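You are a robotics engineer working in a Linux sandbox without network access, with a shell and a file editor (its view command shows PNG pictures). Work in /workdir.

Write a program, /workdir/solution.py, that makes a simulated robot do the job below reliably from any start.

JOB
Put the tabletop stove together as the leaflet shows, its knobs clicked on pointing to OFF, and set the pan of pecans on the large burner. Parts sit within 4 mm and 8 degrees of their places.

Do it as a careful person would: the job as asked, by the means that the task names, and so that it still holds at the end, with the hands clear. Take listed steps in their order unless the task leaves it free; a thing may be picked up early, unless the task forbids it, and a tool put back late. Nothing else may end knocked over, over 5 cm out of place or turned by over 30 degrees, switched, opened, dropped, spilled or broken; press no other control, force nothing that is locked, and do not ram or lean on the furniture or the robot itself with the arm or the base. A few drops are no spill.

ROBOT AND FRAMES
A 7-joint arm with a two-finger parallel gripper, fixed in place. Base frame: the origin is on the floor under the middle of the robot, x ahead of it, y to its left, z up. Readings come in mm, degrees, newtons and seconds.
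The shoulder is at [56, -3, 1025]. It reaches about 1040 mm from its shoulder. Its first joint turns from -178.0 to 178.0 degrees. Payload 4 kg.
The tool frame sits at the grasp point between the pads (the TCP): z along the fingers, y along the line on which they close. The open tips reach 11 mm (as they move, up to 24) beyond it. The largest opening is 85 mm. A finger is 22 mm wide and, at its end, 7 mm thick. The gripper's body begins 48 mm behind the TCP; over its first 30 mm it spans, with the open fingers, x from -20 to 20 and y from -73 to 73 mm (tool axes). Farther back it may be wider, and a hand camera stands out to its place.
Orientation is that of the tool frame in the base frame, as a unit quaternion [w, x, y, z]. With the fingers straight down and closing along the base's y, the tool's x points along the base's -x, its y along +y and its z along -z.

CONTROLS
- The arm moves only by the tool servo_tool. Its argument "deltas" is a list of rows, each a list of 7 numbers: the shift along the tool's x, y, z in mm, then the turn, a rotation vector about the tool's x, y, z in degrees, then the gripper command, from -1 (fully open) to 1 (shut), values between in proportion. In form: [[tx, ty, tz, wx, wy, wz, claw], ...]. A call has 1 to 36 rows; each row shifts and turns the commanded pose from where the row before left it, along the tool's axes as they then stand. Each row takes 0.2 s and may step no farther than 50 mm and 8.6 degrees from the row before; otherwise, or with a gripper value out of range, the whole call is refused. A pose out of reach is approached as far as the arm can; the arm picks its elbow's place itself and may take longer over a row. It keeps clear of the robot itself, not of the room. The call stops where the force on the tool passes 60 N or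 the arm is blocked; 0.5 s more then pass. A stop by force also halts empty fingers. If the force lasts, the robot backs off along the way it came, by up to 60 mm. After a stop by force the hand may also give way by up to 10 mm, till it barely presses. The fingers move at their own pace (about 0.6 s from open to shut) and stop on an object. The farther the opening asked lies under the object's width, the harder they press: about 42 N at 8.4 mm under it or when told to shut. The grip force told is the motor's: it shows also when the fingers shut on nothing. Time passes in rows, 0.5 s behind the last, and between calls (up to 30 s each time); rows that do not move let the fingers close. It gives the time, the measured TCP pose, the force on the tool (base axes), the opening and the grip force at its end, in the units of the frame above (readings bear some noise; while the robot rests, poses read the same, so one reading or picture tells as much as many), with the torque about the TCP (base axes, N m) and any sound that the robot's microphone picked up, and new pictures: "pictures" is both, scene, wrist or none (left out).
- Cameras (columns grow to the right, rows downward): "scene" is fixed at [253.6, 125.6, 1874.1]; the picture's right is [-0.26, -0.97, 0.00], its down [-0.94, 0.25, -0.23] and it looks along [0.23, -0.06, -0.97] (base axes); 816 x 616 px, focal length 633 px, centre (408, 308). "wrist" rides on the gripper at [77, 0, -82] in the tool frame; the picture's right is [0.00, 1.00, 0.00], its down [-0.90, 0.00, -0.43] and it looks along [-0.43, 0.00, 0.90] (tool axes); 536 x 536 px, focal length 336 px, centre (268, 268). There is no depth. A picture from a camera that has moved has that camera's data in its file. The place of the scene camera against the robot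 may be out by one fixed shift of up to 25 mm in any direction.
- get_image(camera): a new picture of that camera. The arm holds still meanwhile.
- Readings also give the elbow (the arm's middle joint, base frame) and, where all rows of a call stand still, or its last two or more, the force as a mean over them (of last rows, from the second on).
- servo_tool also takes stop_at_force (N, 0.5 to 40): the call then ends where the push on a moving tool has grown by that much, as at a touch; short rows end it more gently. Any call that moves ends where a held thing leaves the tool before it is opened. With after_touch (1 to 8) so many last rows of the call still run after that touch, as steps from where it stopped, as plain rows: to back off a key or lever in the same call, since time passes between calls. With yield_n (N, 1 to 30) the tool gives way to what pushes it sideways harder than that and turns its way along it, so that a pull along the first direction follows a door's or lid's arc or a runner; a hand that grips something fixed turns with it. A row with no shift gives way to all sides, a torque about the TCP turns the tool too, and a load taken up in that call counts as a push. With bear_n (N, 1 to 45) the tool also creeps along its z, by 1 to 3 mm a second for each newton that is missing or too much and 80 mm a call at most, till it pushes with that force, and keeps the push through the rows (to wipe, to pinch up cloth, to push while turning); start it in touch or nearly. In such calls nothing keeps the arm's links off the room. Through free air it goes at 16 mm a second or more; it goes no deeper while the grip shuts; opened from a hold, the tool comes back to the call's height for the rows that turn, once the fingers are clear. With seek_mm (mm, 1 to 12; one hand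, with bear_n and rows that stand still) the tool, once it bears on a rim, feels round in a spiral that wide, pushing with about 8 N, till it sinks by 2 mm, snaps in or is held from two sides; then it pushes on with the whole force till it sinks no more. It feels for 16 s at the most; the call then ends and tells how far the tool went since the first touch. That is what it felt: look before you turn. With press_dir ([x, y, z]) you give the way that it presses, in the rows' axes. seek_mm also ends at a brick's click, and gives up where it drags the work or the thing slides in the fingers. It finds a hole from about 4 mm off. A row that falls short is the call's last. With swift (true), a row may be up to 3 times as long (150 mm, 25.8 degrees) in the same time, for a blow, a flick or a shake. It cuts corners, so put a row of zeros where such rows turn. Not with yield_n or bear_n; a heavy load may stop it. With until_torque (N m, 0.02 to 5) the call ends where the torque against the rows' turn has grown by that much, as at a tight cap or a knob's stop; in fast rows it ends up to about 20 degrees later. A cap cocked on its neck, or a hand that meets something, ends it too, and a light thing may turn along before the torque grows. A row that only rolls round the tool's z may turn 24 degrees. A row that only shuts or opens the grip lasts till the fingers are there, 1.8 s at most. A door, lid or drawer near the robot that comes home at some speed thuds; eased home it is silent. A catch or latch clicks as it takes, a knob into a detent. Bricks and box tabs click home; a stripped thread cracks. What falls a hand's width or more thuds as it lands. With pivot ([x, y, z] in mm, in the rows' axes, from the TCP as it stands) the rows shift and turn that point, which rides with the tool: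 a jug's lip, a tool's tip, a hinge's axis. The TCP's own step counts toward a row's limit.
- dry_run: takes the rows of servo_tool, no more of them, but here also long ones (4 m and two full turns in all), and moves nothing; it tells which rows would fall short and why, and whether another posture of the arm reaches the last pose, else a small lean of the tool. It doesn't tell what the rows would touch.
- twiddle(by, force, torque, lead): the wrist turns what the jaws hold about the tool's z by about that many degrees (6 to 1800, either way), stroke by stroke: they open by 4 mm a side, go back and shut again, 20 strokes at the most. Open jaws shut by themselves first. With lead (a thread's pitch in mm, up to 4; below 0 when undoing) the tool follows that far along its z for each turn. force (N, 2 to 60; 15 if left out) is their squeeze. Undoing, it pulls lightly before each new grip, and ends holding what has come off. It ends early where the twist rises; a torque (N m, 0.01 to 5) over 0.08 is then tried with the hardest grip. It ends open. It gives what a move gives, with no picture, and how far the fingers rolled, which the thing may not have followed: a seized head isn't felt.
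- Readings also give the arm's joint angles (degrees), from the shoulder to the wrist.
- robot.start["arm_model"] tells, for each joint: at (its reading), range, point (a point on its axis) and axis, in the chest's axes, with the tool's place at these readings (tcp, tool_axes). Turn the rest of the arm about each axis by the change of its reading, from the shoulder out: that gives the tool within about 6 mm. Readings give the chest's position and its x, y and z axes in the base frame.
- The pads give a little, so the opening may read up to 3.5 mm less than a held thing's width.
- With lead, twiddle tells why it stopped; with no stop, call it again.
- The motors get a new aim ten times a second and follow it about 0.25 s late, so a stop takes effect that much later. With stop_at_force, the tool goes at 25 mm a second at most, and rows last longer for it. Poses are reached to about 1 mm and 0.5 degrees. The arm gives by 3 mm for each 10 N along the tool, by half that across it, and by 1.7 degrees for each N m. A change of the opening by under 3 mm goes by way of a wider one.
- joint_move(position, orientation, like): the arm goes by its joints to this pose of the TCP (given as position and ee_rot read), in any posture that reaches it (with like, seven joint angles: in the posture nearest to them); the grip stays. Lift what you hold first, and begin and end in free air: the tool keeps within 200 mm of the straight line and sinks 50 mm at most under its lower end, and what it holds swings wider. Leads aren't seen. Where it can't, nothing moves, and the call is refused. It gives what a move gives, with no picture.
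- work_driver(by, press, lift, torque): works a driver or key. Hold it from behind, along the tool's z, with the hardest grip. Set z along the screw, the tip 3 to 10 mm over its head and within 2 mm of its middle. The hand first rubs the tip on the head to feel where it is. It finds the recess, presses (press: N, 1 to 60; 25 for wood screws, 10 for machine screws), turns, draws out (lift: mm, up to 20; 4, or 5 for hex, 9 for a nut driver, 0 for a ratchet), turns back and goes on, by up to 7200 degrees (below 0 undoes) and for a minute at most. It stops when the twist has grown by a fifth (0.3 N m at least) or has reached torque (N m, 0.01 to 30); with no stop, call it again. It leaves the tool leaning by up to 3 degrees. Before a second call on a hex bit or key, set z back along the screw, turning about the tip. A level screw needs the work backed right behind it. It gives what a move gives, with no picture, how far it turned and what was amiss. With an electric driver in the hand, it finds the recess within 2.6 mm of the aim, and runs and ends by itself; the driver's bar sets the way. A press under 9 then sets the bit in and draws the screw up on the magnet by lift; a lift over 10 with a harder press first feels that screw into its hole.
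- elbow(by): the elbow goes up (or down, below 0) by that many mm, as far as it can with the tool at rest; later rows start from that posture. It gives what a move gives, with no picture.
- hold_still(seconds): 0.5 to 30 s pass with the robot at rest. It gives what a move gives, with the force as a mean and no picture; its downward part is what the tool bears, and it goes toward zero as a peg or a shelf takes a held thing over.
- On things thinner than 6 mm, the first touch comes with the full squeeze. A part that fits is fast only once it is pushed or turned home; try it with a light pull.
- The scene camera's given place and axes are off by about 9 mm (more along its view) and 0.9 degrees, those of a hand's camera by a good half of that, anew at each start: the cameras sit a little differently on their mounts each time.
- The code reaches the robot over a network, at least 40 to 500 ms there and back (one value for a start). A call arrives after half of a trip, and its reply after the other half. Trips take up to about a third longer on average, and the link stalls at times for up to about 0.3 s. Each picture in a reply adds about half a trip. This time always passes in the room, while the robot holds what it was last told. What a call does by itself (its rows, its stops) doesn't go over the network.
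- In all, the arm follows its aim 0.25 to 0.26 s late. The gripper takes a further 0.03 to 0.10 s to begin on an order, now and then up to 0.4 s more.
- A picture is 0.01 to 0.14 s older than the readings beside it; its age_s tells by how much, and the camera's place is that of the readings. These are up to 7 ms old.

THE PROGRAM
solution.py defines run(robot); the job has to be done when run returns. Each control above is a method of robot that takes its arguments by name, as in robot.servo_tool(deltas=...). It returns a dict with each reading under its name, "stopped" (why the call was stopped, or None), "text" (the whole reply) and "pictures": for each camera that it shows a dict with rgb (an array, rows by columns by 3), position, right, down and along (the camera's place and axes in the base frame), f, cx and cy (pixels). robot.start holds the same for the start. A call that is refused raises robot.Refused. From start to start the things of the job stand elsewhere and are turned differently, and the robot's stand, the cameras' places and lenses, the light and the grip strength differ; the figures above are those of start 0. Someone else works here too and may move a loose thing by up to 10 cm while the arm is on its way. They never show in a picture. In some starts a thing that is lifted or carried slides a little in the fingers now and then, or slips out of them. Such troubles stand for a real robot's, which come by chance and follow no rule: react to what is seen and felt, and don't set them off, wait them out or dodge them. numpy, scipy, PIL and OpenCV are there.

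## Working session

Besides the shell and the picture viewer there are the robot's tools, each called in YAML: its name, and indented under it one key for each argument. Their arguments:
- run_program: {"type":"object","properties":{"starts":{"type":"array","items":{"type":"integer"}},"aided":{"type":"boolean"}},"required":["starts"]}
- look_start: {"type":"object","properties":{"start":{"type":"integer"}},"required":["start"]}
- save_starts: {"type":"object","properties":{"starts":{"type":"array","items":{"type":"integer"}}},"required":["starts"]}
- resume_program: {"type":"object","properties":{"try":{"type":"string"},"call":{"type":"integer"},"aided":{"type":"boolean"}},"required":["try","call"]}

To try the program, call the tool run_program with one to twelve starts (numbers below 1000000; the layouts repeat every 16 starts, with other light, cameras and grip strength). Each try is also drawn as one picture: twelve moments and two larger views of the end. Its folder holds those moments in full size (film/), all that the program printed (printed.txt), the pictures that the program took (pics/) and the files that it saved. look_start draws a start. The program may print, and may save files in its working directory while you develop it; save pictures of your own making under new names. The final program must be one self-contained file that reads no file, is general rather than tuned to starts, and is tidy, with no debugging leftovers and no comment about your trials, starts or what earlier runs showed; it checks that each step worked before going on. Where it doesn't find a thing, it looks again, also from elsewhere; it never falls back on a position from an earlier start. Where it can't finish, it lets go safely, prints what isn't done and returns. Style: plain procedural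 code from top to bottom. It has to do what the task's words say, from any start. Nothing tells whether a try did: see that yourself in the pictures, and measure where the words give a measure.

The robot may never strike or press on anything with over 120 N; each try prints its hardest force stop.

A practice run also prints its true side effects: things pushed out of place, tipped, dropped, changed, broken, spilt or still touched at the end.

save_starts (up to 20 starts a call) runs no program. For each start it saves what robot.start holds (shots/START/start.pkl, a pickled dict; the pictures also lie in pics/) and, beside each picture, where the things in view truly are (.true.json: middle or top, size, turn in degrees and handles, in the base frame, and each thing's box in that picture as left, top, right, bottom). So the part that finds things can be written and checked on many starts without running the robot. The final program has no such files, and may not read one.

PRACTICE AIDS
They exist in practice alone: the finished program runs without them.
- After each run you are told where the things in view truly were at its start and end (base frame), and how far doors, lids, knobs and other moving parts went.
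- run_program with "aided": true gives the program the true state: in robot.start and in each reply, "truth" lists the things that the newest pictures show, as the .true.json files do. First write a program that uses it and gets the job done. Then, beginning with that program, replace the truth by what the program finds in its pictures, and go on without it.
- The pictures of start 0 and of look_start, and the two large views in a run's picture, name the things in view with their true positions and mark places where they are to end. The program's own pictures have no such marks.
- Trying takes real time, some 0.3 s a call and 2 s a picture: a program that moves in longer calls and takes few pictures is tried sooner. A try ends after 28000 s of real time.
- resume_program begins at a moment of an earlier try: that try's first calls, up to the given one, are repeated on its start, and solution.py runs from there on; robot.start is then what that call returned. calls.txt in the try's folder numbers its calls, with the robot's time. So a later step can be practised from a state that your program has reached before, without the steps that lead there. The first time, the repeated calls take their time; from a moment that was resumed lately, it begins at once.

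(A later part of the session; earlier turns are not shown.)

```bash
cd /workdir && diff -r src_bak5 src | head -400
```

```text
diff -r src_bak5/a_shapes.py src/a_shapes.py
10a11
> from itertools import chain
185a187,188
>     wall = [edge_rows(np.linspace(UP, 18 * UP, 18) + 18.6 * ray(a), UP, ray(a - 5), ray(a + 5),
>                       False, 1) for a in range(0, 360, 10)]
187,188c190,192
<                  np.vstack([bore, turned_edges(profile, [1, 4], dark=1)]), family="knob",
<                  colour="grey", radius=19, level=13, width=38, tips=5, period=360, seat=3, entry=15)
---
>                  np.vstack([bore, turned_edges(profile, [1, 4], dark=1)]), np.vstack(wall),
>                  family="knob", colour="grey", radius=19, level=13, width=38, tips=5, period=360,
>                  seat=3, entry=15)
263a268
> KNOB_BY_ENDS = SimpleNamespace(**{**vars(KNOB), "width": KNOB.top})
diff -r src_bak5/b_see.py src/b_see.py
192c192,193
<     """Turns a base, knob or pan about its axis to its notch, pointer or handle, if that shows."""
---
>     """Turns a base, knob or pan about its axis to its notch, pointer or handle, if that shows.
>     The handle counts only where no other thing lies behind it."""
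206a208,209
>     if family == "pan":
>         axis = axis + 2 * (axis - view.camera[:3, 3])
216c219,220
<     if middle[best] - sides[best].max() < 12 or not enough[near[4:-4] % 360].all():
---
>     least = 70 if family == "pan" else 12
>     if middle[best] - sides[best].max() < least or not enough[near[4:-4] % 360].all():
diff -r src_bak5/c_find.py src/c_find.py
138,146d137
< def turned_pan(view, pan, things):
<     """The pan turned to where the picture shows its handle, if more of its edges fit then."""
<     fits = [new_thing(PAN, pan.pose), new_thing(PAN, pan.pose)]
<     turn_to_mark(view, fits[1], things)
<     for fit in fits:
<         fit_edges([view], fit, things, (5, 5, FIXED, FIXED, FIXED, 5), (2, 1.5))
<     return fits[1] if fits[1].hits > fits[0].hits + 10 else fits[0]
< 
< 
155c146,148
<     return turned_pan(view, fit, things) if form is PAN and not part.sure else fit
---
>     if form is PAN and turn_to_mark(view, fit, things):
>         fit_edges([view], fit, things, slack, (3, 2, 1.5))
>     return fit
247a241,256
> def plausibility(job, view, part, spots):
>     """Weights for the places of a small part: high where the picture has its colour, the more so
>     with bare table all round or, for a black part, where the stove's top looks dark; lower on
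>     known things and far from where things stand."""
>     form, pixels = part.kind, project(view, spots)
>     ring = spots[:, None] + (form.radius + 12) * ray(np.arange(0, 360, 30))
>     bare = 1 - sample(view.colours["grey"], project(view, ring)).mean(1)
>     dark = sample(view.colours["dim"], pixels) * on_stove(job, spots)
>     weight = 1 + 2 * bare ** 2 + 2 * dark * (form.family in ("cap", "knob"))
>     weight[~in_sight(view, spots - 4 * UP, covers(job, part))] = 0.5
>     weight = weight[cKDTree(spots).query(spots, 37)[1]].mean(1)
>     inside = np.array([cv2.pointPolygonTest(job.table_area, spot[:2], True) for spot in spots])
>     colour = sample(smooth(view.colours[form.colour], 6), pixels)
>     return weight * colour * in_sight(view, spots, [job.leaflet]) / (1 - np.minimum(inside, 0) / 100)
> 
> 
251c260
<     spots = np.mgrid[-165:166:3.0, -165:166:3.0, :1].reshape(3, -1).T + view.camera[:3, 3]
---
>     spots = np.mgrid[-189:190:3.0, -189:190:3.0, :1].reshape(3, -1).T + view.camera[:3, 3]
256,260c265
<     weight = np.ones(len(spots))
<     if not form.large:
<         weight = (sample(smooth(view.colours[form.colour], 6), project(view, spots))
<                   * in_sight(view, spots, [job.leaflet])
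<                   * (1 + in_sight(view, spots - 4 * UP, things)) / 2)
---
>     weight = np.ones(len(spots)) if form.large else plausibility(job, view, part, spots)
290c295
<         if fit.hits > 110 and (points[:, 2] > ground - 4).all():
---
>         if fit.hits > 145 and (points[:, 2] > ground - 4).all():
diff -r src_bak5/d_move.py src/d_move.py
139,141c139,144
<     and their depths below the tops of these."""
<     solids = thing.shape.solids
<     local = apply(inverse(thing.pose), points)
---
>     and their depths below the tops of these. A thing on its side counts as an upright drum."""
>     form, solids, place = thing.shape, thing.shape.solids, thing.pose
>     if lean(place) > 30:
>         solids = np.array([drum(form.radius, -form.radius, form.radius)])
>         place = pose(apply(place, UP * form.top / 2))
>     local = apply(inverse(place), points)
217a221,224
>     tips = pose((0, 0, 10 - tip_reach(form.width)))
>     if form is KNOB_BY_ENDS:
>         return [pose(UP * form.top / 2, a) @ twist(turn=(roll, 0, 0)) @ tips
>                 for a in range(0, 360, 10) for roll in (90, -90)]
227,228c234
<         grips += [hand_pose(point + UP * height, yaw, pitch, roll)
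<                   @ pose((0, 0, 10 - tip_reach(form.width))) for point, yaw, roll in holds]
---
>         grips += [hand_pose(at + UP * height, yaw, pitch, roll) @ tips for at, yaw, roll in holds]
237c243,244
<     beyond = max(WRIST_RANGE[0] - near, far - WRIST_RANGE[1], turn - 150, bend - 112, spin - 168)
---
>     beyond = max(WRIST_RANGE[0] - near, far - WRIST_RANGE[1], turn - 150, bend - 112, spin - 168,
>                  wrist_angles(job, raised(hand, 100))[1] - 116)
256c263
<     return max(20 - gap, 0) + 8 * max(5 - gap, 0)
---
>     return max(20 - gap, 0) + 8 * max(5 - gap, 0) + 30 * max(-gap, 0)
295c302
<     for grip in grips_for(part.shape, range(-70, 71, 5)):
---
>     for grip in grips_for(part.shape, range(-100, 101, 5)):
diff -r src_bak5/e_job.py src/e_job.py
86,87c86,87
<     feet = [apply(thing.pose, skin(thing.shape.solids[:1], 20)) for thing in others(job)]
<     job.table_area = cv2.convexHull(np.vstack(feet)[:, :2].astype(np.float32))
---
>     points = np.vstack([apply(thing.pose, skin(thing.shape.solids, 20)) for thing in others(job)])
>     job.table_area = cv2.convexHull(points[points[:, 2] < job.table + 40, :2].astype(np.float32))
107a108,115
> def look_round(job, spot, distance):
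>     """Views of a spot from three sides; of one that is far out, from the near side."""
>     sides = ((120, 28), (0, 28), (-120, 28))
>     if np.hypot(*(spot - job.shoulder)[:2]) > 710:
>         sides = ((38, -28), (0, -5), (-38, -28))
>     return [look_at(job, spot, distance, turn, tilt) for turn, tilt in sides]
> 
> 
111c119
<     for view in search_views(job, part):
---
>     for view in chain(search_views(job, part), search_views(job, part)):
114,116c122,123
<         places += [(score, spot, view.camera[:3, 3]) for score, spot in found]
<         places = [place for place in places
<                   if all(np.linalg.norm(place[1] - old) > 20 for old in tried)]
---
>         places += [(score / (1 + sum(np.linalg.norm(spot - old) < 20 for old in tried)),
>                     spot, view.camera[:3, 3]) for score, spot in found]
119a127
>         places = [place for place in places if np.linalg.norm(place[1] - spot) > 20]
121,122c129
<         views = [look_at(job, spot, 170 + 1.4 * form.radius, turn, 28) for turn in (120, 0, -120)]
<         fit = best_lie(job, views, part, spot, eye)
---
>         fit = best_lie(job, look_round(job, spot, 170 + 1.4 * form.radius), part, spot, eye)
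134c141,143
<     return look(job, part.pose[:3, 3] + (x, y, 170 + 1.4 * part.shape.radius))
---
>     """Looks at a part from above; at the pan from high enough to see its handle."""
>     height = 330 if part.shape is PAN else 170 + 1.4 * part.shape.radius
>     return look(job, part.pose[:3, 3] + (x, y, height))
329c338,339
<     """Checks that the part can be taken with this grip; first moves any loose part in its way."""
---
>     """Checks that the part can be taken with this grip; first moves any loose part in its way.
>     To get a knob out from between the bars of a grate, that grate is taken off again."""
331,332c341,344
<     gap, blocker = room(apply(part.pose, skin(part.shape.solids, 6)) + UP * 8, loose)
<     if gap > 1 or lean(part.pose) > 4:
---
>     cage = [other for other in job.parts if other.done and other.shape is GRATE
>             and part.kind is KNOB and apart(other.pose, part.pose) < 115]
>     gap, blocker = room(apply(part.pose, skin(part.shape.solids, 6)) + UP * 8, loose + cage)
>     if gap > -3 or lean(part.pose) > 4:
333a346,351
>     if gap < 2 and cage:
>         cage[0].done = False
>         move_aside(job, cage[0])
>         examine(job, part)
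>         pick_up_fallen(job, part)
>         raise Mishap("a knob had fallen into a grate")
341a360,371
> def pick_up_fallen(job, part):
>     """Moves a part to a free spot of the table, tipping it as far toward upright as it can.
>     A knob that has rolled against something is taken by its ends."""
>     grip = plan_righting(job, part)
>     if part.shape is KNOB and lean(part.pose) > 45 and hand_room(job, part, part.pose, grip)[0] < 2:
>         part.shape = KNOB_BY_ENDS
>         grip = plan_righting(job, part)
>     make_room(job, part, grip)
>     pick(job, part, grip)
>     set_aside(job)
> 
> 
348,351c378
<         grip = plan_righting(job, part)
<         make_room(job, part, grip)
<         pick(job, part, grip)
<         set_aside(job)
---
>         pick_up_fallen(job, part)
```

```bash
cd /workdir && cat src/a_shapes.py
```

```text
"""Puts the tabletop stove together and sets the pan of pecans on the large burner.

All seeing is done with the hand camera. It is first calibrated on the stove; the parts are
then found by colour and outline and located by fitting their edges. Lengths are in mm and
angles in degrees. A pose is a 4x4 matrix in the base frame unless it says otherwise.

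The leaflet's order is: burner bases (notch over the pin), flame rings, caps, grates, knobs, pan.
"""
from contextlib import suppress
from functools import cache
from itertools import chain
from types import SimpleNamespace

import cv2
import numpy as np
from scipy.optimize import least_squares
from scipy.spatial import cKDTree
from scipy.spatial.transform import Rotation


class Stuck(Exception):
    """The job cannot be carried on."""


class Mishap(Exception):
    """A step went wrong and is to be begun again."""


class OutOfReach(Mishap):
    """The arm has stopped short of the pose that was asked."""


# ---------------------------------------------------------------- poses

def pose(at=(0, 0, 0), yaw=0.0):
    c, s = np.cos(np.radians(yaw)), np.sin(np.radians(yaw))
    return np.array([[c, -s, 0, at[0]], [s, c, 0, at[1]], [0, 0, 1, at[2]], [0, 0, 0, 1.0]])


def twist(shift=(0, 0, 0), turn=(0, 0, 0)):
    result = pose(shift)
    result[:3, :3] = cv2.Rodrigues(np.radians(np.array(turn, float)))[0]
    return result


def raised(place, height):
    return pose((0, 0, height)) @ place


def apply(place, points):
    return np.asarray(points, float) @ place[:3, :3].T + place[:3, 3]


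def inverse(place):
    return np.linalg.inv(place)


def heading(place):
    return np.degrees(np.arctan2(place[1, 0], place[0, 0]))


def lean(place):
    return np.degrees(np.arccos(np.clip(place[2, 2], -1, 1)))


def apart(one, other):
    return np.linalg.norm(one[:2, 3] - other[:2, 3])


def wrap(angle, period=360.0):
    return (angle + period / 2) % period - period / 2


def ray(angle):
    angle = np.radians(angle)
    return np.stack([np.cos(angle), np.sin(angle), 0 * angle], -1)


def unit(vectors):
    return vectors / (np.linalg.norm(vectors, axis=-1, keepdims=True) + 1e-12)


UP = np.array([0.0, 0.0, 1.0])
DOWNWARD = np.diag([1.0, -1.0, -1.0, 1.0])


def hand_pose(at, yaw, pitch=0.0, roll=0.0):
    """Fingers down, the camera on the side of yaw; pitch tips the fingers toward that side."""
    return pose(at, yaw) @ DOWNWARD @ twist(turn=(roll, 0, 0)) @ twist(turn=(0, pitch, 0))


# ---------------------------------------------------------------- shapes
# A solid is an upright box with rounded corners: (x, y, half x, half y, radius, foot, top).
# An edge is a row of: point, direction, the normals of its two faces, whether it also shows
# as a crease, and whether the thing is darker (1) than what lies beyond it.

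def drum(radius, foot, top, x=0.0, y=0.0):
    return (x, y, 0, 0, radius, foot, top)


def block(x0, x1, y0, y1, foot, top):
    return ((x0 + x1) / 2, (y0 + y1) / 2, abs(x1 - x0) / 2, abs(y1 - y0) / 2, 0, foot, top)


def edge_rows(points, along, face, other_face, crease, dark):
    columns = [np.broadcast_to(v, points.shape) for v in (points, along, face, other_face)]
    return np.hstack(columns + [np.tile([crease, dark], (len(points), 1))]).astype(float)


def turned_edges(profile, creases=(), dark=0, count=72, at=(0, 0, 0)):
    """Edges of a round body; its (radius, height) profile runs up the outside, then inward."""
    out = ray(np.arange(count) * 360.0 / count)
    steps = unit(np.diff(np.array(profile, float), axis=0))
    faces = [out * dz - UP * dr for dr, dz in steps]
    return np.vstack([edge_rows(at + out * r + UP * z, np.cross(UP, out), faces[i], faces[i + 1],
                                i + 1 in creases, dark)
                      for i, (r, z) in enumerate(profile[1:-1])])


def bar_edges(start, end, corners, count, dark=1):
    """Long edges of a bar whose section has these (sideways, upward) corners, anticlockwise."""
    start, end, corners = np.array(start, float), np.array(end, float), np.array(corners, float)
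    along = unit(end - start)
    side = unit(np.cross(UP, along))
    up = np.cross(along, side)
    steps = unit(np.roll(corners, -1, axis=0) - corners)
    faces = [side * dv - up * du for du, dv in steps]
    return np.vstack([edge_rows(np.linspace(start, end, count) + side * u + up * v, along,
                                faces[i - 1], faces[i], False, dark)
                      for i, (u, v) in enumerate(corners)])


def moved_edges(edges, place):
    result = edges.copy()
    result[:, :12] = (edges[:, :12].reshape(-1, 3) @ place[:3, :3].T).reshape(-1, 12)
    result[:, :3] += place[:3, 3]
    return result


def shape(name, solids, edges, rim=np.zeros((0, 14)), **more):
    """The rim holds edges that are plain to see but too rounded for exact measuring."""
    solids = np.array(solids, float)
    return SimpleNamespace(name=name, solids=solids, edges=edges, rim=rim, top=solids[:, 6].max(),
                           large=more["radius"] > 50, **more)


def all_edges(form):
    return np.vstack([form.rim, form.edges])


# A part's frame lies under its middle, x toward its notch, pointer or handle. Further fields:
# colour, radius, level: how it looks from above, and at what height;
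# width, tips: where the fingers take it; period: the turn after which it is the same (0: any);
# seat: its foot above the stove's top; entry: how far above that it may first touch.

def boss_edges(r, height):
    profile = [(0, 0), (r - 1.5, 0), (r, 1.5), (r, height), (r + 9, height)]
    return turned_edges(profile, [1, 3], count=48)


def base_shape(size, r):
    flange = turned_edges([(0, 8), (r + 12, 8), (r + 12, 11), (0, 11)], [1, 2])
    collar = turned_edges([(r, 11), (r, 26), (r - 7.5, 26), (r - 9, 24.5)], [1, 2])
    return shape(size + " burner base", [drum(11, 0, 8), drum(r + 12, 8, 11), drum(r, 11, 26)],
                 np.vstack([boss_edges(11, 8), flange, collar]), family="base", colour="grey",
                 radius=r + 12, level=11, width=2 * r, tips=13, period=360, seat=0, entry=20)


def ring_shape(size, r):
    profile = [(0, 5.5), (r - 0.2, 5.5), (r, 17.8), (r - 7.5, 18), (r - 9, 16.5)]
    return shape(size + " flame ring", [drum(r - 10, 0, 6), drum(r, 6, 18)],
                 np.vstack([boss_edges(r - 10, 5.5), turned_edges(profile, [1, 2, 3])]),
                 family="ring", colour="gold", radius=r, level=15, width=2 * r, tips=7,
                 period=0, seat=20, entry=6)


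def cap_shape(size, r):
    disc = turned_edges([(0, 6.4), (r, 6.4), (r, 13.4), (0, 15)], [1, 2], dark=1)
    return shape(size + " burner cap", [drum(r - 11, 0, 6), drum(r, 6, 14)],
                 np.vstack([boss_edges(r - 11, 6.4), disc]), family="cap", colour="grey",
                 radius=r, level=11, width=2 * r, tips=5, period=0, seat=32, entry=6)


def knob_shape():
    profile = [(0, 0), (18.75, 0), (18.55, 17), (17.1, 22.8), (15.55, 24), (0, 24)]
    bore = turned_edges([(3.5, 2), (5.5, 0), (18, 0)], [1], count=24)
    wall = [edge_rows(np.linspace(UP, 18 * UP, 18) + 18.6 * ray(a), UP, ray(a - 5), ray(a + 5),
                      False, 1) for a in range(0, 360, 10)]
    return shape("knob", [drum(19, 0, 17), drum(15.5, 17, 24)],
                 np.vstack([bore, turned_edges(profile, [1, 4], dark=1)]), np.vstack(wall),
                 family="knob", colour="grey", radius=19, level=13, width=38, tips=5, period=360,
                 seat=3, entry=15)


def overturned(form):
    """The shape of a round part that lies upside down, and the pose of its frame in the part's.
    A base is then taken by its stem."""
    flip = twist((0, 0, form.top), (0, 180, 0))
    result = SimpleNamespace(**vars(form))
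    result.solids = np.column_stack([form.solids[:, :5], form.top - form.solids[:, [6, 5]]])
    result.edges, result.level = moved_edges(form.edges, flip), form.top - form.level
    holds = {"base": (22, 19.5), "knob": (38, 8)}
    result.width, result.tips = holds.get(form.family, (form.width, 3))
    return result, flip


def grate_shape():
    bar = [(-4.7, -5), (4.7, -5), (4.7, 5), (-4.7, 5)]
    prong = [(-3.8, -3.7), (3.8, -3.7), (3.8, 3.7), (-3.8, 3.7)]
    side = np.vstack([bar_edges((74.1, -64, 36), (74.1, -10, 36), bar, 12),
                      bar_edges((74.1, 10, 36), (74.1, 64, 36), bar, 12),
                      bar_edges((33, 0, 53.2), (66, 0, 53.2), prong, 10)])
    solids = []
    for s in (1, -1):
        solids += [block(69 * s, 79 * s, -79, 79, 31, 41), block(-79, 79, 69 * s, 79 * s, 31, 41),
                   block(30 * s, 79 * s, -4, 4, 49, 58), block(-4, 4, 30 * s, 79 * s, 49, 58),
                   drum(4, 0, 31, 74 * s, 74), drum(4, 0, 31, 74 * s, -74)]
    edges = np.vstack([moved_edges(side, pose(yaw=a)) for a in (0, 90, 180, 270)])
    return shape("grate", solids, edges, family="grate", colour="grey", radius=105, level=37,
                 width=49, tips=47.5, period=90, seat=0, entry=5)


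def pan_shape():
    bowl = np.vstack([turned_edges([(0, 0), (64.7, 0), (70.8, 59.2)], count=60),
                      turned_edges([(69.9, 60.9), (64.9, 57.9), (59, 4)], [1], count=120)])
    handle = bar_edges((95, 0, 60), (180, 0, 72.5), 8.6 * ray(np.arange(0, 360, 15))[:, :2], 16, 0)
    solids = [drum(64.5, 0, 30), drum(68, 30, 60), block(70, 130, -9, 9, 48, 73),
              block(130, 187, -9, 9, 56, 82)]
    rim = turned_edges([(64.7, 0), (70.8, 59.2), (69.9, 60.9), (64.9, 57.9)], count=120)
    return shape("pan", solids, np.vstack([bowl, handle]), rim, family="pan", colour="dim",
                 radius=70, level=60, width=5, tips=37, period=360, seat=58, entry=18)


# The stove's frame lies in the middle of its top, x away from the knobs, y toward LARGE.
STOVE_HEIGHT = 66.0
BURNER_X, STEM_X = 40.0, -97.0
SIDE_Y = {"large": 100.0, "small": -100.0}
PIN_OFFSET = {"large": 36.0, "small": 29.0}
HANDLE_HEADING = 60.0


def stove_shape():
    sides = ((0, 139, 190), (90, 199, 130), (180, 139, 190), (270, 199, 130))
    rim = [edge_rows(np.linspace(-1, 1, 40)[:, None] * length * ray(a + 90) + reach * ray(a),
                     ray(a + 90), ray(a), UP, True, 0) for a, reach, length in sides]
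    marks, solids = [], [block(-140, 140, -200, 200, -STOVE_HEIGHT, 0)]
    for size, y in SIDE_Y.items():
        for dx, dy in ((74, 74), (74, -74), (-74, 74), (-74, -74)):
            marks.append(turned_edges([(0, 0), (10.3, 0), (10.3, 4.8), (0, 4.8)],
                                      dark=1, count=32, at=(BURNER_X + dx, y + dy, 0)))
            solids.append(drum(10.3, 0, 4.8, BURNER_X + dx, y + dy))
        marks.append(turned_edges([(0, 0), (9.9, 0), (9.9, 2.9), (0, 2.9)], dark=1, count=32,
                                  at=(STEM_X, y, 0)))
        solids += [drum(20, 0, 8, BURNER_X, y), drum(2.5, 0, 28, BURNER_X - PIN_OFFSET[size], y),
                   drum(3, 0, 18, STEM_X, y)]
    return shape("stove", solids, np.vstack(marks), np.vstack(rim), family="stove",
                 colour="grey", radius=250, level=0)


def leaflet_shape():
    """The frame lies in the middle of its front foot; the sheet leans back along x."""
    solids = [block(20 * i, 200, -212, 212, 0, min(38 * (i + 1), 267)) for i in range(7)]
    return shape("leaflet", solids, None, family="leaflet", colour="pale", radius=225, level=10)


STOVE, LEAFLET, GRATE, KNOB, PAN = (stove_shape(), leaflet_shape(), grate_shape(), knob_shape(),
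                                    pan_shape())
KNOB_BY_ENDS = SimpleNamespace(**{**vars(KNOB), "width": KNOB.top})
STEPS = [(base_shape("large", 29), "large"), (base_shape("small", 22), "small"),
         (ring_shape("large", 29), "large"), (ring_shape("small", 22), "small"),
         (cap_shape("large", 30), "large"), (cap_shape("small", 23), "small"),
         (GRATE, "large"), (GRATE, "small"), (KNOB, "large"), (KNOB, "small"), (PAN, "large")]


def tip_reach(opening):
    """How far the fingertips stand beyond the TCP."""
    return np.interp(opening, [0, 17, 30, 42, 55, 68, 85], [24, 24.2, 23.5, 22.2, 19.9, 16.4, 11])


def finger_solids(opening):
    tip, solids = tip_reach(opening), [block(-22, 22, -66, 66, -80, -48)]
    for s in (1, -1):
        y = s * opening / 2
        solids += [block(-11, 11, y, y + 7.5 * s, tip - 12, tip),
                   block(-11, 11, y, y + 13 * s, tip - 38, tip - 12),
                   block(-14, 14, y + 2 * s, y + 24 * s, tip - 45, tip - 33),
                   block(-20, 20, y + 2 * s, y + 33 * s, tip - 80, tip - 42)]
    return np.array(solids)


WRIST_SOLIDS = np.array([drum(40, -140, -75), drum(47, -330, -140),
                         block(60, 97, -17, 17, -120, -68), block(-56, -37, -20, 20, -140, -86),
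                         block(38, 82, -48, 48, -168, -128)])


def side_gap(points, solids):
    """Distance of each point from each solid as seen from above; below zero inside."""
    x, y = (np.abs(points[..., i] - solids[:, i]) - solids[:, i + 2] for i in (0, 1))
    outside = np.hypot(np.maximum(x, 0), np.maximum(y, 0))
    return outside + np.minimum(np.maximum(x, y), 0) - solids[:, 4]


def skin(solids, spacing):
    """Points on the sides of solids."""
    points = []
    for x, y, hx, hy, radius, foot, top in solids:
        if radius:
            loop = radius * ray(np.linspace(0, 360, int(6.3 * radius / spacing) + 5))
        else:
            corners = np.array([(hx, hy, 0), (-hx, hy, 0), (-hx, -hy, 0), (hx, -hy, 0)])
            loop = np.vstack([np.linspace(a, b, int(np.linalg.norm(a - b) / spacing) + 2)[1:]
                              for a, b in zip(corners, np.roll(corners, -1, axis=0))])
        points += [loop + (x, y, z) for z in np.linspace(foot, top, int((top - foot) / 30) + 2)]
    return np.vstack(points)


def lowest(form, place):
    return apply(place, skin(form.solids, 4))[:, 2].min()


def hidden(points, eye, solids, place, margin):
    """Which of the points the solids, grown by the margin, hide from the eye."""
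    back = inverse(place)
    points, eye = apply(back, points), apply(back, eye)
    sight = eye - points
    rise = np.where(np.abs(sight[:, 2:]) < 1e-6, 1e-6, sight[:, 2:])
    ends = [(z - points[:, 2:]) / rise for z in (solids[:, 5] - margin, solids[:, 6] + margin)]
    first, last = np.maximum(np.minimum(*ends), 0), np.minimum(np.maximum(*ends), 1)
    start = points[:, None, :2] + first[..., None] * sight[:, None, :2]
    way = (last - first) * np.hypot(sight[:, :1], sight[:, 1:2])
    i, j = np.nonzero((last > first) & (side_gap(start, solids) < margin + way))
    steps = np.linspace(first[i, j], last[i, j], 6)[..., None]
    covered = (side_gap(points[i] + steps * sight[i], solids[j]) < margin).any(0)
    return np.bincount(i, covered, len(points)) > 0
```

```bash
cd /workdir && cat src/b_see.py src/c_find.py
```

```text
# ---------------------------------------------------------------- pictures

def ramp(value, low, high):
    return np.clip((value - low) / (high - low), 0, 1).astype(np.float32)


def camera_pose(picture):
    place = pose(picture["position"])
    axes = np.array([picture["right"], picture["down"], picture["along"]], float).T
    place[:3, :3] = Rotation.from_matrix(axes).as_matrix()
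    return place


def smooth(image, sigma):
    return cv2.GaussianBlur(image, (0, 0), sigma)


def sharpened(rgb):
    """Undoes the blur of the lens, judged by how much smoothing flattens the steepest edges."""
    fine, coarse = (np.hypot(*np.gradient(smooth(rgb.mean(2), sigma))) for sigma in (0.7, 2.0))
    crest = (fine > np.percentile(fine, 98)) & (fine > 0.85 * cv2.dilate(fine, np.ones((3, 3))))
    ratio = max(np.median(fine[crest] / coarse[crest]), 1.3) ** 2
    blur = np.sqrt(max((4.2 - 0.7 * ratio) / (ratio - 1), 0.01))
    light = guess = ((rgb + 1) / 256) ** 2.2
    for _ in range(14):
        guess = guess * smooth(light / smooth(guess, blur), blur)
    return 256 * np.minimum(guess, 1) ** (1 / 2.2) - 1


def make_view(job, picture):
    """A picture with its camera, its colour classes and the part that the fingers leave free."""
    given = camera_pose(picture)
    rgb = smooth(sharpened(np.asarray(picture["rgb"], np.float32)), 0.7)
    view = SimpleNamespace(given=given, camera=given @ job.mount, f=picture["f"], rgb=rgb,
                           centre=np.array([picture["cx"], picture["cy"]]) - 0.5)
    red, green, blue = np.log(rgb + 8).transpose(2, 0, 1)
    warmth, yellow, light = red - blue, 2 * green - red - blue, rgb.mean(2)
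    wood = (warmth > 0.33) & (yellow < 0.15) & (rgb[..., 0] > 60)
    if wood.mean() > 0.25 or job.wood_warmth is None:
        job.wood_warmth = np.median(warmth[wood]) if wood.any() else 0.5
    wood_light = np.median(light[wood]) if wood.mean() > 0.02 else np.median(light)
    cool = ramp(warmth / job.wood_warmth, 0.85, 0.5)
    grey = cool * ramp(yellow, 0.35, 0.2)
    view.colours = {"grey": grey, "pale": grey * ramp(light / wood_light, 0.6, 0.9),
                    "dim": ramp(light / wood_light, 0.9, 0.6),
                    "gold": np.maximum(ramp(yellow, 0.15, 0.45) * ramp(warmth, 0.1, 0.3),
                                       cool * ramp(light / wood_light, 1.1, 1.35))}

    height, width = light.shape
    grid = np.stack(np.meshgrid(np.arange(1.5, width, 4), np.arange(1.5, height, 4)), -1)
    far = np.dstack([(grid - view.centre) / view.f, np.ones(grid.shape[:2])]) * 160
    covered = hidden(apply(view.camera, far.reshape(-1, 3)), view.camera[:3, 3],
                     finger_solids(job.opening), job.hand, 1.5 if job.calibrated else 8)
    view.free = cv2.resize((~covered).reshape(grid.shape[:2]).astype(np.float32), (width, height))
    view.free[[0, 1, 2, -3, -2, -1]] = view.free[:, [0, 1, 2, -3, -2, -1]] = 0
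    return view


def project(view, points):
    local = (points - view.camera[:3, 3]) @ view.camera[:3, :3]
    return local[..., :2] / np.maximum(local[..., 2:], 1.0) * view.f + view.centre


def sample(image, pixels):
    flat = np.clip(pixels, -9, 9999).astype(np.float32).reshape(-1, 2)
    sheet = np.resize(flat, (len(flat) // 256 + 1, 256, 2))
    values = cv2.remap(image, sheet, None, cv2.INTER_LINEAR).reshape((-1,) + image.shape[2:])
    return values[:len(flat)].reshape(pixels.shape[:-1] + image.shape[2:])


def in_sight(view, points, things, own=None):
    """Which points are in the picture and hidden neither by the fingers nor by things."""
    seen = sample(view.free, project(view, points)) > 0.9
    for thing in things:
        if thing.pose is not None and seen.any():
            index = np.flatnonzero(seen)
            margin = 1.5
            if thing is own or thing.shape is STOVE:
                margin = -5 if thing.shape is PAN else -0.7
            seen[index] = ~hidden(points[index], view.camera[:3, 3], thing.shape.solids,
                                  thing.pose, margin)
    return seen


def visible_edges(view, thing, things, edges=None):
    """The thing's edge points that should show: in its own frame, with direction, outward
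    normal and, on an outline, whether the thing is the darker side. A crease that runs close
    by an outline is left out."""
    edges = thing.shape.edges if edges is None else edges
    sight = apply(inverse(thing.pose), view.camera[:3, 3]) - edges[:, :3]
    front = [(edges[:, i:i + 3] * sight).sum(1) > 0 for i in (6, 9)]
    outline = front[0] != front[1]
    keep = outline | (front[0] & (edges[:, 12] > 0))
    if keep.any():
        things = [other for other in things if other is not thing] + [thing]
        keep[keep] = in_sight(view, apply(thing.pose, edges[keep, :3]), things, thing)
    pixels = project(view, apply(thing.pose, edges[:, :3]))
    if (keep & outline).any():
        keep &= outline | (cKDTree(pixels[keep & outline]).query(pixels)[0] > 3)
    edges, outline = edges[keep], outline[keep]
    return edges[:, :3], edges[:, 3:6], edges[:, 6:9] + edges[:, 9:12], edges[:, 13] * outline


def edge_normals(view, place, points, along, outward):
    pixels = project(view, apply(place, points))
    across = unit(project(view, apply(place, points + 0.01 * along)) - pixels)[:, ::-1] * (1, -1)
    out = project(view, apply(place, points + 0.01 * outward)) - pixels
    return pixels, across * np.sign((out * across).sum(1, keepdims=True))


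def find_edges(view, pixels, across, dark, reach):
    """How far across each edge point the picture's edge lies, and whether there is one."""
    steps = np.arange(-reach - 1, reach + 1.01, 0.5)
    line = pixels[:, None] + across[:, None] * steps[:, None]
    aside = across[:, None, ::-1] * (1, -1)
    profile = sum(sample(view.rgb, line + k * aside) for k in (-1, 0, 1)) / 3
    change = profile[:, 2:] - profile[:, :-2]
    strength = np.sqrt((change ** 2).mean(2)) * (dark[:, None] * change[..., 0] >= 0)
    steps = steps[1:-1]
    best = np.argmax((strength * np.exp(-0.35 * (steps / reach) ** 2))[:, 1:-1], 1) + 1
    before, peak, after = (strength[np.arange(len(best)), best + k] for k in (-1, 0, 1))
    fine = np.clip(0.5 * (before - after) / np.minimum(before - 2 * peak + after, -1e-6), -1, 1)
    return steps[best] + 0.5 * fine, (peak >= before) & (peak >= after) & (peak > 2.0)


def edge_misses(view, thing, things, edges, frame, reach):
    """A row for each edge point that should show: how it moves in the picture with the frame,
    how far off the picture's edge lies, whether there is one, and the pixels to a mm."""
    points, along, outward, dark = visible_edges(view, thing, things, edges)
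    if len(points) < 20:
        return np.zeros((0, 9))
    pixels, across = edge_normals(view, thing.pose, points, along, outward)
    relative = inverse(view.camera) @ thing.pose
    local = apply(relative, points)
    scale = view.f / local[:, 2]
    slant = (across * local[:, :2]).sum(1) / local[:, 2]
    push = np.column_stack([across, -slant]) * scale[:, None] @ (relative @ frame)[:3, :3]
    turn = np.radians(np.cross(apply(inverse(frame), points), push))
    return np.column_stack([push, turn, *find_edges(view, pixels, across, dark, reach), scale])


def fit_edges(views, thing, things, slack, reaches, edges=None, frame=None):
    """Moves the thing until its edges lie on those of the pictures, and scores the fit.

    slack: the likely error along and about the axes of the frame, which is given in the
    thing's own. reaches: how many pixels far edges are looked for in each round."""
    stiffness, total = np.diag(1 / np.square(slack, dtype=float)), np.zeros(6)
    frame = pose(UP * thing.shape.level) if frame is None else frame
    for reach in reaches:
        rows = np.vstack([edge_misses(view, thing, things, edges, frame, reach) for view in views])
        slopes, (offsets, found, scale), step = rows[:, :6], rows[:, 6:].T, np.zeros(6)
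        for width in np.geomspace(reach / 2, max(0.35, reach / 8), 6):
            weight = found / (1 + ((offsets - slopes @ step) / width) ** 2)
            step = np.linalg.solve(slopes.T @ (slopes * weight[:, None]) + stiffness,
                                   slopes.T @ (weight * offsets) - stiffness @ total)
        total += step
        thing.pose = thing.pose @ frame @ twist(step[:3], step[3:]) @ inverse(frame)
        close = np.abs(offsets - slopes @ step) < np.maximum(0.7, 0.45 * scale)
        thing.hits = np.sum(found * close)
        thing.score = thing.hits / max(len(rows), 1)
    return thing.score


def best_pose(view, thing, things, places):
    """Of these poses, the one at which the thing's edges meet the most contrast."""
    points, along, outward, dark = visible_edges(view, thing, things)
    if len(points) < 12:
        return thing.pose
    across = edge_normals(view, thing.pose, points, along, outward)[1]
    places = np.array(places)
    pixels = project(view, points @ places[:, :3, :3].transpose(0, 2, 1) + places[:, None, :3, 3])
    aside = across[:, ::-1] * (1, -1)
    over, beside = (sample(view.rgb, pixels + 1.2 * v) - sample(view.rgb, pixels - 1.2 * v)
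                    for v in (across, aside))
    strength = np.abs(over).mean(2) * (dark * over[..., 0] >= 0) - np.abs(beside).mean(2)
    return places[np.tanh(np.maximum(strength, 0) / 20).mean(1).argmax()]


def pointer_slant(view, knob):
    """The angle between the knob's x axis and the white line on its top."""
    x, y = np.arange(3.5, 13.6, 0.5), np.arange(-4, 4.1, 0.2)
    top = np.dstack(np.meshgrid(x, y, [24.0], indexing="ij"))
    blue = sample(view.rgb, project(view, apply(knob.pose, top)))[..., 2]
    half = (blue.max(1) + np.maximum(blue[:, 0], blue[:, -1])) / 2
    weight = np.maximum(blue - half[:, None], 1e-6)
    return np.clip(np.degrees(np.polyfit(x, weight @ y / weight.sum(1), 1)[0]), -8, 8)


def turn_to_mark(view, thing, things):
    """Turns a base, knob or pan about its axis to its notch, pointer or handle, if that shows.
    The handle counts only where no other thing lies behind it."""
    family, radius = thing.shape.family, thing.shape.radius
    if family == "base":
        image, mark, flank = -view.rgb[..., 2], (-3, -1.5, 0, 1.5, 3), (-7, -5.2, 5.2, 7)
        line = np.linspace((radius - 8, 0, 11), (radius - 2, 0, 11), 6)
    elif family == "knob":
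        image, mark, flank = view.rgb[..., 2].copy(), (-1, 0, 1), (-4, -2.8, 2.8, 4)
        line = np.linspace((4, 0, 24), (14, 0, 24), 8)
    else:
        image, mark, flank = 100 * view.colours["pale"], (-5, 0, 5), (-16, -13, 13, 16)
        line = np.linspace((95, 0, 60), (180, 0, 72.5), 12)
    strip = line[:, None] + np.outer(mark + flank, (0, 1, 0))
    points = np.array([apply(thing.pose @ pose(yaw=angle), strip) for angle in range(360)])
    things = [other for other in things if other is not thing] + [thing] * (family == "base")
    axis = points[:, :, len(mark) // 2].reshape(-1, 3)
    if family == "pan":
        axis = axis + 2 * (axis - view.camera[:3, 3])
    seen = in_sight(view, axis, things, thing).reshape(360, -1)
    enough = seen.sum(1) >= len(line) / 3
    weight = seen * enough[:, None] / np.maximum(seen.sum(1, keepdims=True), 1)
    values = (sample(image, project(view, points)) * weight[..., None]).sum(1)
    middle = values[:, :len(mark)].mean(1)
    sides = values[:, len(mark):].reshape(360, 2, 2).mean(2)
    best = np.argmax(middle - sides.max(1))
    near = best + np.arange(-12, 13)
    contrast = (middle - sides.mean(1))[near % 360]
    least = 70 if family == "pan" else 12
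    if middle[best] - sides[best].max() < least or not enough[near[4:-4] % 360].all():
        return False
    angle = np.average(near, weights=np.maximum(contrast - 0.5 * contrast[12], 0))
    thing.pose = thing.pose @ pose(yaw=angle)
    if family == "knob" and seen[best].all():
        thing.pose = thing.pose @ pose(yaw=pointer_slant(view, thing))
    return True


# ---------------------------------------------------------------- finding things

FIXED = 1e-3
FOUND_SHARE, KEPT_SHARE = 0.6, 0.45


def new_thing(form, place=None, side=None):
    """kind: its shape when upright; sure: it was at its pose when last looked for; done: it is
    in its place; score, hits: the share and the number of its edge points that a fit met."""
    return SimpleNamespace(kind=form, shape=form, pose=place, side=side, sure=False, done=False,
                           score=0.0, hits=0, tries=0, doubts=0)


def others(job, thing=None):
    """All things that have been seen, but for this one."""
    return [other for other in [job.stove, job.leaflet] + job.parts
            if other is not thing and other.pose is not None]


def covers(job, thing=None):
    """The things that may hide this one."""
    return [other for other in others(job, thing) if other.sure]


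def plan_view(view, form, level, things, cell):
    """A picture laid out on a level plane: its points, which of them show, which have the
    shape's colour and which are not bare table."""
    eye = view.camera[:3, 3]
    corners = np.array([(u, v, 1) for u in (-1, 1) for v in (-1, 1)]) * (*view.centre / view.f, 1)
    rays = corners @ view.camera[:3, :3].T
    spread = rays[:, :2] * (eye[2] - level) / np.maximum(-rays[:, 2:], 0.05)
    ground = eye[:2] + np.clip(spread, -450, 450)
    x, y = np.meshgrid(*(np.arange(v.min(), v.max(), cell) for v in ground.T), indexing="ij")
    points = np.dstack([x, y, np.full(x.shape, level)])
    pixels, coarse = project(view, points), points[1::4, 1::4]
    clear = in_sight(view, coarse.reshape(-1, 3), things).reshape(coarse.shape[:2])
    known = sample(view.free, pixels) * cv2.resize(clear.astype(np.float32), x.shape[::-1]) > 0.9
    own, grey = (sample(view.colours[name], pixels) * known for name in (form.colour, "grey"))
    covered = np.maximum(own, grey) if form.family == "ring" else own
    return points, known.astype(np.float32), (own, covered)


def patterns(form, yaw, cell):
    """Where, seen from above, a thing has its colour and where the table must show."""
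    count = int((form.radius + 16) / cell)
    grid = np.mgrid[-count:count + 1, -count:count + 1, :1][..., 0].transpose(1, 2, 0) * cell
    x, y, _ = apply(pose(yaw=-yaw), grid).transpose(2, 0, 1)
    if form is STOVE:
        gap = np.maximum(abs(x) - 140, abs(y) - 200)
        return (gap < 0) & (gap > -25), (gap > 0) & (gap < 14)
    if form is LEAFLET:
        gap = np.maximum(-x, abs(y) - 212)
        return (gap < 0) & (x < 30), (gap > 0) & (gap < 20) & (x < 20)
    if form is GRATE:
        gap = np.abs(np.maximum(abs(x), abs(y)) - 74)
        return gap < 4, (gap > 11) & (gap < 17)
    gap = np.hypot(x, y) - form.radius
    return (gap < -1) & (gap > -14), (gap > 3) & (gap < 10)


def pattern_mean(values, known, pattern):
    kernel = pattern.astype(np.float32) / np.float32(pattern.sum())
    cover, total = (cv2.filter2D(image, -1, kernel, borderType=cv2.BORDER_CONSTANT)
                    for image in (known, values))
    return np.where(cover > 0.45, total / np.maximum(cover, 0.45), np.nan)


def candidates(view, form, foot, yaws, things, count):
    """The places at this height where the picture's colours fit the shape best."""
    cell = max(2.0, form.radius / 50)
    points, known, layers = plan_view(view, form, foot + form.level, things, cell)
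    means = np.array([[pattern_mean(layer, known, pattern)
                       for layer, pattern in zip(layers, patterns(form, yaw, cell))]
                      for yaw in yaws])
    scores = np.nan_to_num(means[:, 0] - means[:, 1])
    best, found = scores.max(0), []
    while len(found) < count and best.max() > 0.3:
        i, j = np.unravel_index(np.argmax(best), best.shape)
        yaw = yaws[scores[:, i, j].argmax()]
        found.append(new_thing(form, pose((*points[i, j, :2], foot), yaw)))
        found[-1].score = best[i, j]
        best[np.linalg.norm(points - points[i, j], axis=2) < 40] = 0
    return found


def spot_stove(job, view, level):
    """The best sighting of the stove with its top near this level."""
    slack = (20, 20, FIXED if job.calibrated else 30, FIXED, FIXED, 5)
    sightings = [new_thing(STOVE)]
    for seen in candidates(view, STOVE, level, np.arange(0, 180, 6.0), [], 2):
        for turn in (0, 180):
            stove = new_thing(STOVE, seen.pose @ pose(yaw=turn))
            fit_edges([view], stove, [], slack, (16, 8), edges=STOVE.rim)
            fit_edges([view], stove, [], slack, (4, 3, 2))
            sightings.append(stove)
    return max(sightings, key=lambda stove: stove.score)


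def stove_near(view, place, things, slack):
    """The stove as the picture shows it, within some 25 mm of this pose."""
    seen = new_thing(STOVE, place)
    seen.pose = best_pose(view, seen, things, shifted(place, 26, 2))
    fit_edges([view], seen, things, slack, (8, 5), all_edges(STOVE))
    fit_edges([view], seen, things, slack, (4, 3, 2, 1.5))
    return seen


def spot_leaflet(job, view):
    """Keeps the best sighting of the leaflet, which stands about parallel to the stove."""
    yaws = wrap(heading(job.stove.pose), 180) + np.arange(-15, 16, 3.0)
    for seen in candidates(view, LEAFLET, job.table, yaws, [job.stove], 1):
        if seen.score > max(job.leaflet.score, 0.5) and apart(seen.pose, job.stove.pose) > 300:
            job.leaflet = seen


def shows(view, part, things):
    """Whether most of the part should be in the picture."""
    form = part.shape
    rim = min(form.radius, 74) * ray(np.arange(0, 360, 15)) + form.level * UP
    return in_sight(view, apply(part.pose, rim), things).mean() > 0.6


def shifted(place, reach, step):
    steps = np.arange(-reach, reach + step / 2, step)
    return [pose((x, y, 0)) @ place for x in steps for y in steps]


def best_fit(view, form, starts, things, slack, reaches, frame=None):
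    """Fits a shape from each of these poses; the first is favoured a little."""
    fits = [new_thing(form, start) for start in starts]
    for fit in fits:
        fit_edges([view], fit, things, slack, reaches, frame=frame)
    return max(fits, key=lambda fit: fit.score + 0.02 * (fit is fits[0]))


def measure(view, part, things):
    """The part as the picture shows it, if it stands within a few mm of its pose."""
    form = part.shape
    starts = [part.pose, best_pose(view, part, things, shifted(part.pose, 4, 1))]
    if form is PAN:
        starts += shifted(part.pose, 3, 3)
    slack = (5, 5, FIXED, FIXED, FIXED, 5 if form.large else FIXED)
    fit = best_fit(view, form, starts, things, slack, (3, 2, 1.5))
    if form is PAN and turn_to_mark(view, fit, things):
        fit_edges([view], fit, things, slack, (3, 2, 1.5))
    return fit


def overlaps(part, thing):
    """Whether the two could not both be where they are said to be."""
    if thing.shape.family in ("stove", "leaflet"):
        middle = apply(inverse(thing.pose), part.pose[:3, 3])
        return side_gap(middle, thing.shape.solids).min() < 10
    small, large = sorted((part.shape, thing.shape), key=lambda form: form.radius)
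    if large is GRATE and not small.large:
        return False
    return apart(part.pose, thing.pose) < 0.6 * (small.radius + large.radius)


def scan(job, view):
    """Brings the places of the loose parts up to date with a picture."""
    loose = [part for part in job.parts if not part.done and part is not job.held]
    checked = [part for part in loose if part.sure and shows(view, part, covers(job, part))]
    for part in checked:
        seen = measure(view, part, covers(job, part))
        part.sure = seen.score > KEPT_SHARE
        if part.sure:
            part.pose = seen.pose

    sightings, large = [], [t for t in covers(job) if t is job.stove or t is job.held]
    for form in {part.kind.name: part.kind for part in loose}.values():
        yaws = np.arange(0, 90, 6.0) if form is GRATE else [0]
        for guess in candidates(view, form, job.table, yaws, large, 8):
            if not any(overlaps(guess, thing) for thing in covers(job)):
                seen = measure(view, guess, covers(job))
                if seen.score > FOUND_SHARE:
                    sightings.append((guess.score + seen.score, seen))
    for _, seen in sorted(sightings, key=lambda sighting: -sighting[0]):
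        if any(overlaps(seen, thing) for thing in covers(job)):
            continue
        ways = [(part, 500 if part.pose is None else apart(part.pose, seen.pose))
                for part in loose if part.kind is seen.kind]
        ways = [(part, way) for part, way in ways
                if not part.sure or (way < 130 and not any(part is other for other in checked))]
        if ways:
            part = min(ways, key=lambda pair: pair[1])[0]
            part.shape, part.pose, part.sure = part.kind, seen.pose, True
            checked.append(part)


# ---------------------------------------------------------------- finding a part that has fallen

def attitudes(form, step):
    """The ways in which a part may come to lie, as poses about its middle."""
    tilts, spins = range(0, 181, step), (0,)
    if form.large:
        tilts, spins = (0, 12, 24), range(0, form.period, 6 if form is GRATE else 20)
    return [pose(yaw=way) @ twist(turn=(0, tilt, 0)) @ pose(-UP * form.top / 2, spin - way)
            for tilt in tilts for spin in spins
            for way in np.linspace(0, 360, int(360 / step * np.sin(np.radians(tilt))) + 2)[1:]]


def doubled(vectors):
    """Vectors at twice their angle, so that opposite ones are the same."""
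    x, y = vectors[..., 0], vectors[..., 1]
    return np.stack([x * x - y * y, 2 * x * y], -1)


def strange_edges(view, things, sigma):
    """The directions of the picture's edges, but for those that belong to the known things."""
    slope = np.stack(np.gradient(view.rgb, axis=(1, 0)), -1)
    field = doubled(slope).mean(2) / (np.square(slope).sum(3).mean(2) + 16)[..., None]
    strange = view.free.copy()
    for thing in things:
        points = visible_edges(view, thing, things, all_edges(thing.shape))[0]
        for x, y in project(view, apply(thing.pose, points)):
            cv2.circle(strange, (round(x), round(y)), 3, 0, -1)
    return smooth(field, sigma) * strange[..., None]


def edge_match(view, field, form, middles, lies):
    """How well the edges fit the shape for each attitude and each place of its middle."""
    scores = np.zeros((len(lies), len(middles)), np.float32)
    for score, lie in zip(scores, lies):
        thing = new_thing(form, pose(middles.mean(0)) @ lie)
        edges = visible_edges(view, thing, [], all_edges(form))
        points, along, outward, _ = (rows[::3] for rows in edges)
        if len(points) > 5:
            across = edge_normals(view, thing.pose, points, along, outward)[1]
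            met = sample(field, project(view, middles[:, None] + apply(lie, points)))
            score += (met * doubled(across)).sum((1, 2)) / np.sqrt(len(points))
    return scores


def on_stove(job, points):
    return side_gap(apply(inverse(job.stove.pose), points)[:, None], STOVE.solids)[:, 0] < -12


def plausibility(job, view, part, spots):
    """Weights for the places of a small part: high where the picture has its colour, the more so
    with bare table all round or, for a black part, where the stove's top looks dark; lower on
    known things and far from where things stand."""
    form, pixels = part.kind, project(view, spots)
    ring = spots[:, None] + (form.radius + 12) * ray(np.arange(0, 360, 30))
    bare = 1 - sample(view.colours["grey"], project(view, ring)).mean(1)
    dark = sample(view.colours["dim"], pixels) * on_stove(job, spots)
    weight = 1 + 2 * bare ** 2 + 2 * dark * (form.family in ("cap", "knob"))
    weight[~in_sight(view, spots - 4 * UP, covers(job, part))] = 0.5
    weight = weight[cKDTree(spots).query(spots, 37)[1]].mean(1)
    inside = np.array([cv2.pointPolygonTest(job.table_area, spot[:2], True) for spot in spots])
    colour = sample(smooth(view.colours[form.colour], 6), pixels)
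    return weight * colour * in_sight(view, spots, [job.leaflet]) / (1 - np.minimum(inside, 0) / 100)


def likely_places(job, view, part):
    """The three places below the camera where the part may lie, in any attitude, with scores."""
    form, things = part.kind, covers(job, part)
    spots = np.mgrid[-189:190:3.0, -189:190:3.0, :1].reshape(3, -1).T + view.camera[:3, 3]
    spots[:, 2] = job.table + form.top / 2
    levels = {form.seat} if form is PAN else {0, form.seat * (form.period == 0)}
    high = on_stove(job, spots)
    spots = np.vstack([spots[~high]] + [spots[high] + UP * (STOVE_HEIGHT + z) for z in levels])
    weight = np.ones(len(spots)) if form.large else plausibility(job, view, part, spots)
    spots, weight, places = spots[weight > 0.2], weight[weight > 0.2], []
    if len(spots):
        field = strange_edges(view, things, 1.3)
        scores = edge_match(view, field, form, spots, attitudes(form, 30)).max(0) * weight
        for _ in range(3):
            places.append((scores.max(), spots[scores.argmax()]))
            scores[np.linalg.norm(spots - places[-1][1], axis=1) < 35] = 0
    return places


def best_lie(job, views, part, spot, eye):
    """Fits the part in any attitude to the views, near a spot on which the eye has seen it."""
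    form, things, lies = part.kind, covers(job, part), attitudes(part.kind, 20)
    offsets = range(-15, 16, 3) if form.large else range(-9, 10, 3)
    middles = np.array([spot + (x, y, 0) + rise * unit(eye - spot)
                        for x in offsets for y in offsets for rise in range(-32, 53, 4)])
    fields = [(view, strange_edges(view, things, 2)) for view in views]
    scores = sum(edge_match(*field, form, middles, lies) for field in fields)
    slack, fits = (4, 4, 4, 10, 10, 5 if form.large else FIXED), [new_thing(form)]
    for i in np.argsort(-scores.max(1))[:10]:
        fit = new_thing(form, pose(middles[scores[i].argmax()]) @ lies[i])
        fit_edges(views, fit, things, slack, (10, 6, 4), all_edges(form))
        if form is PAN:
            turns = [fit.pose @ pose(yaw=yaw) for yaw in range(0, 360, 2)]
            matches = sum(edge_match(*field, form, np.zeros((1, 3)), turns) for field in fields)
            fit.pose = turns[matches.argmax()]
        fit_edges(views, fit, things, slack, (4, 3, 2, 1.5), all_edges(form))
        points = apply(fit.pose, skin(form.solids, 6))
        ground = job.table + STOVE_HEIGHT * on_stove(job, points)
        if fit.hits > 145 and (points[:, 2] > ground - 4).all():
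            fits.append(fit)
    return max(fits, key=lambda fit: fit.hits * fit.score)
```

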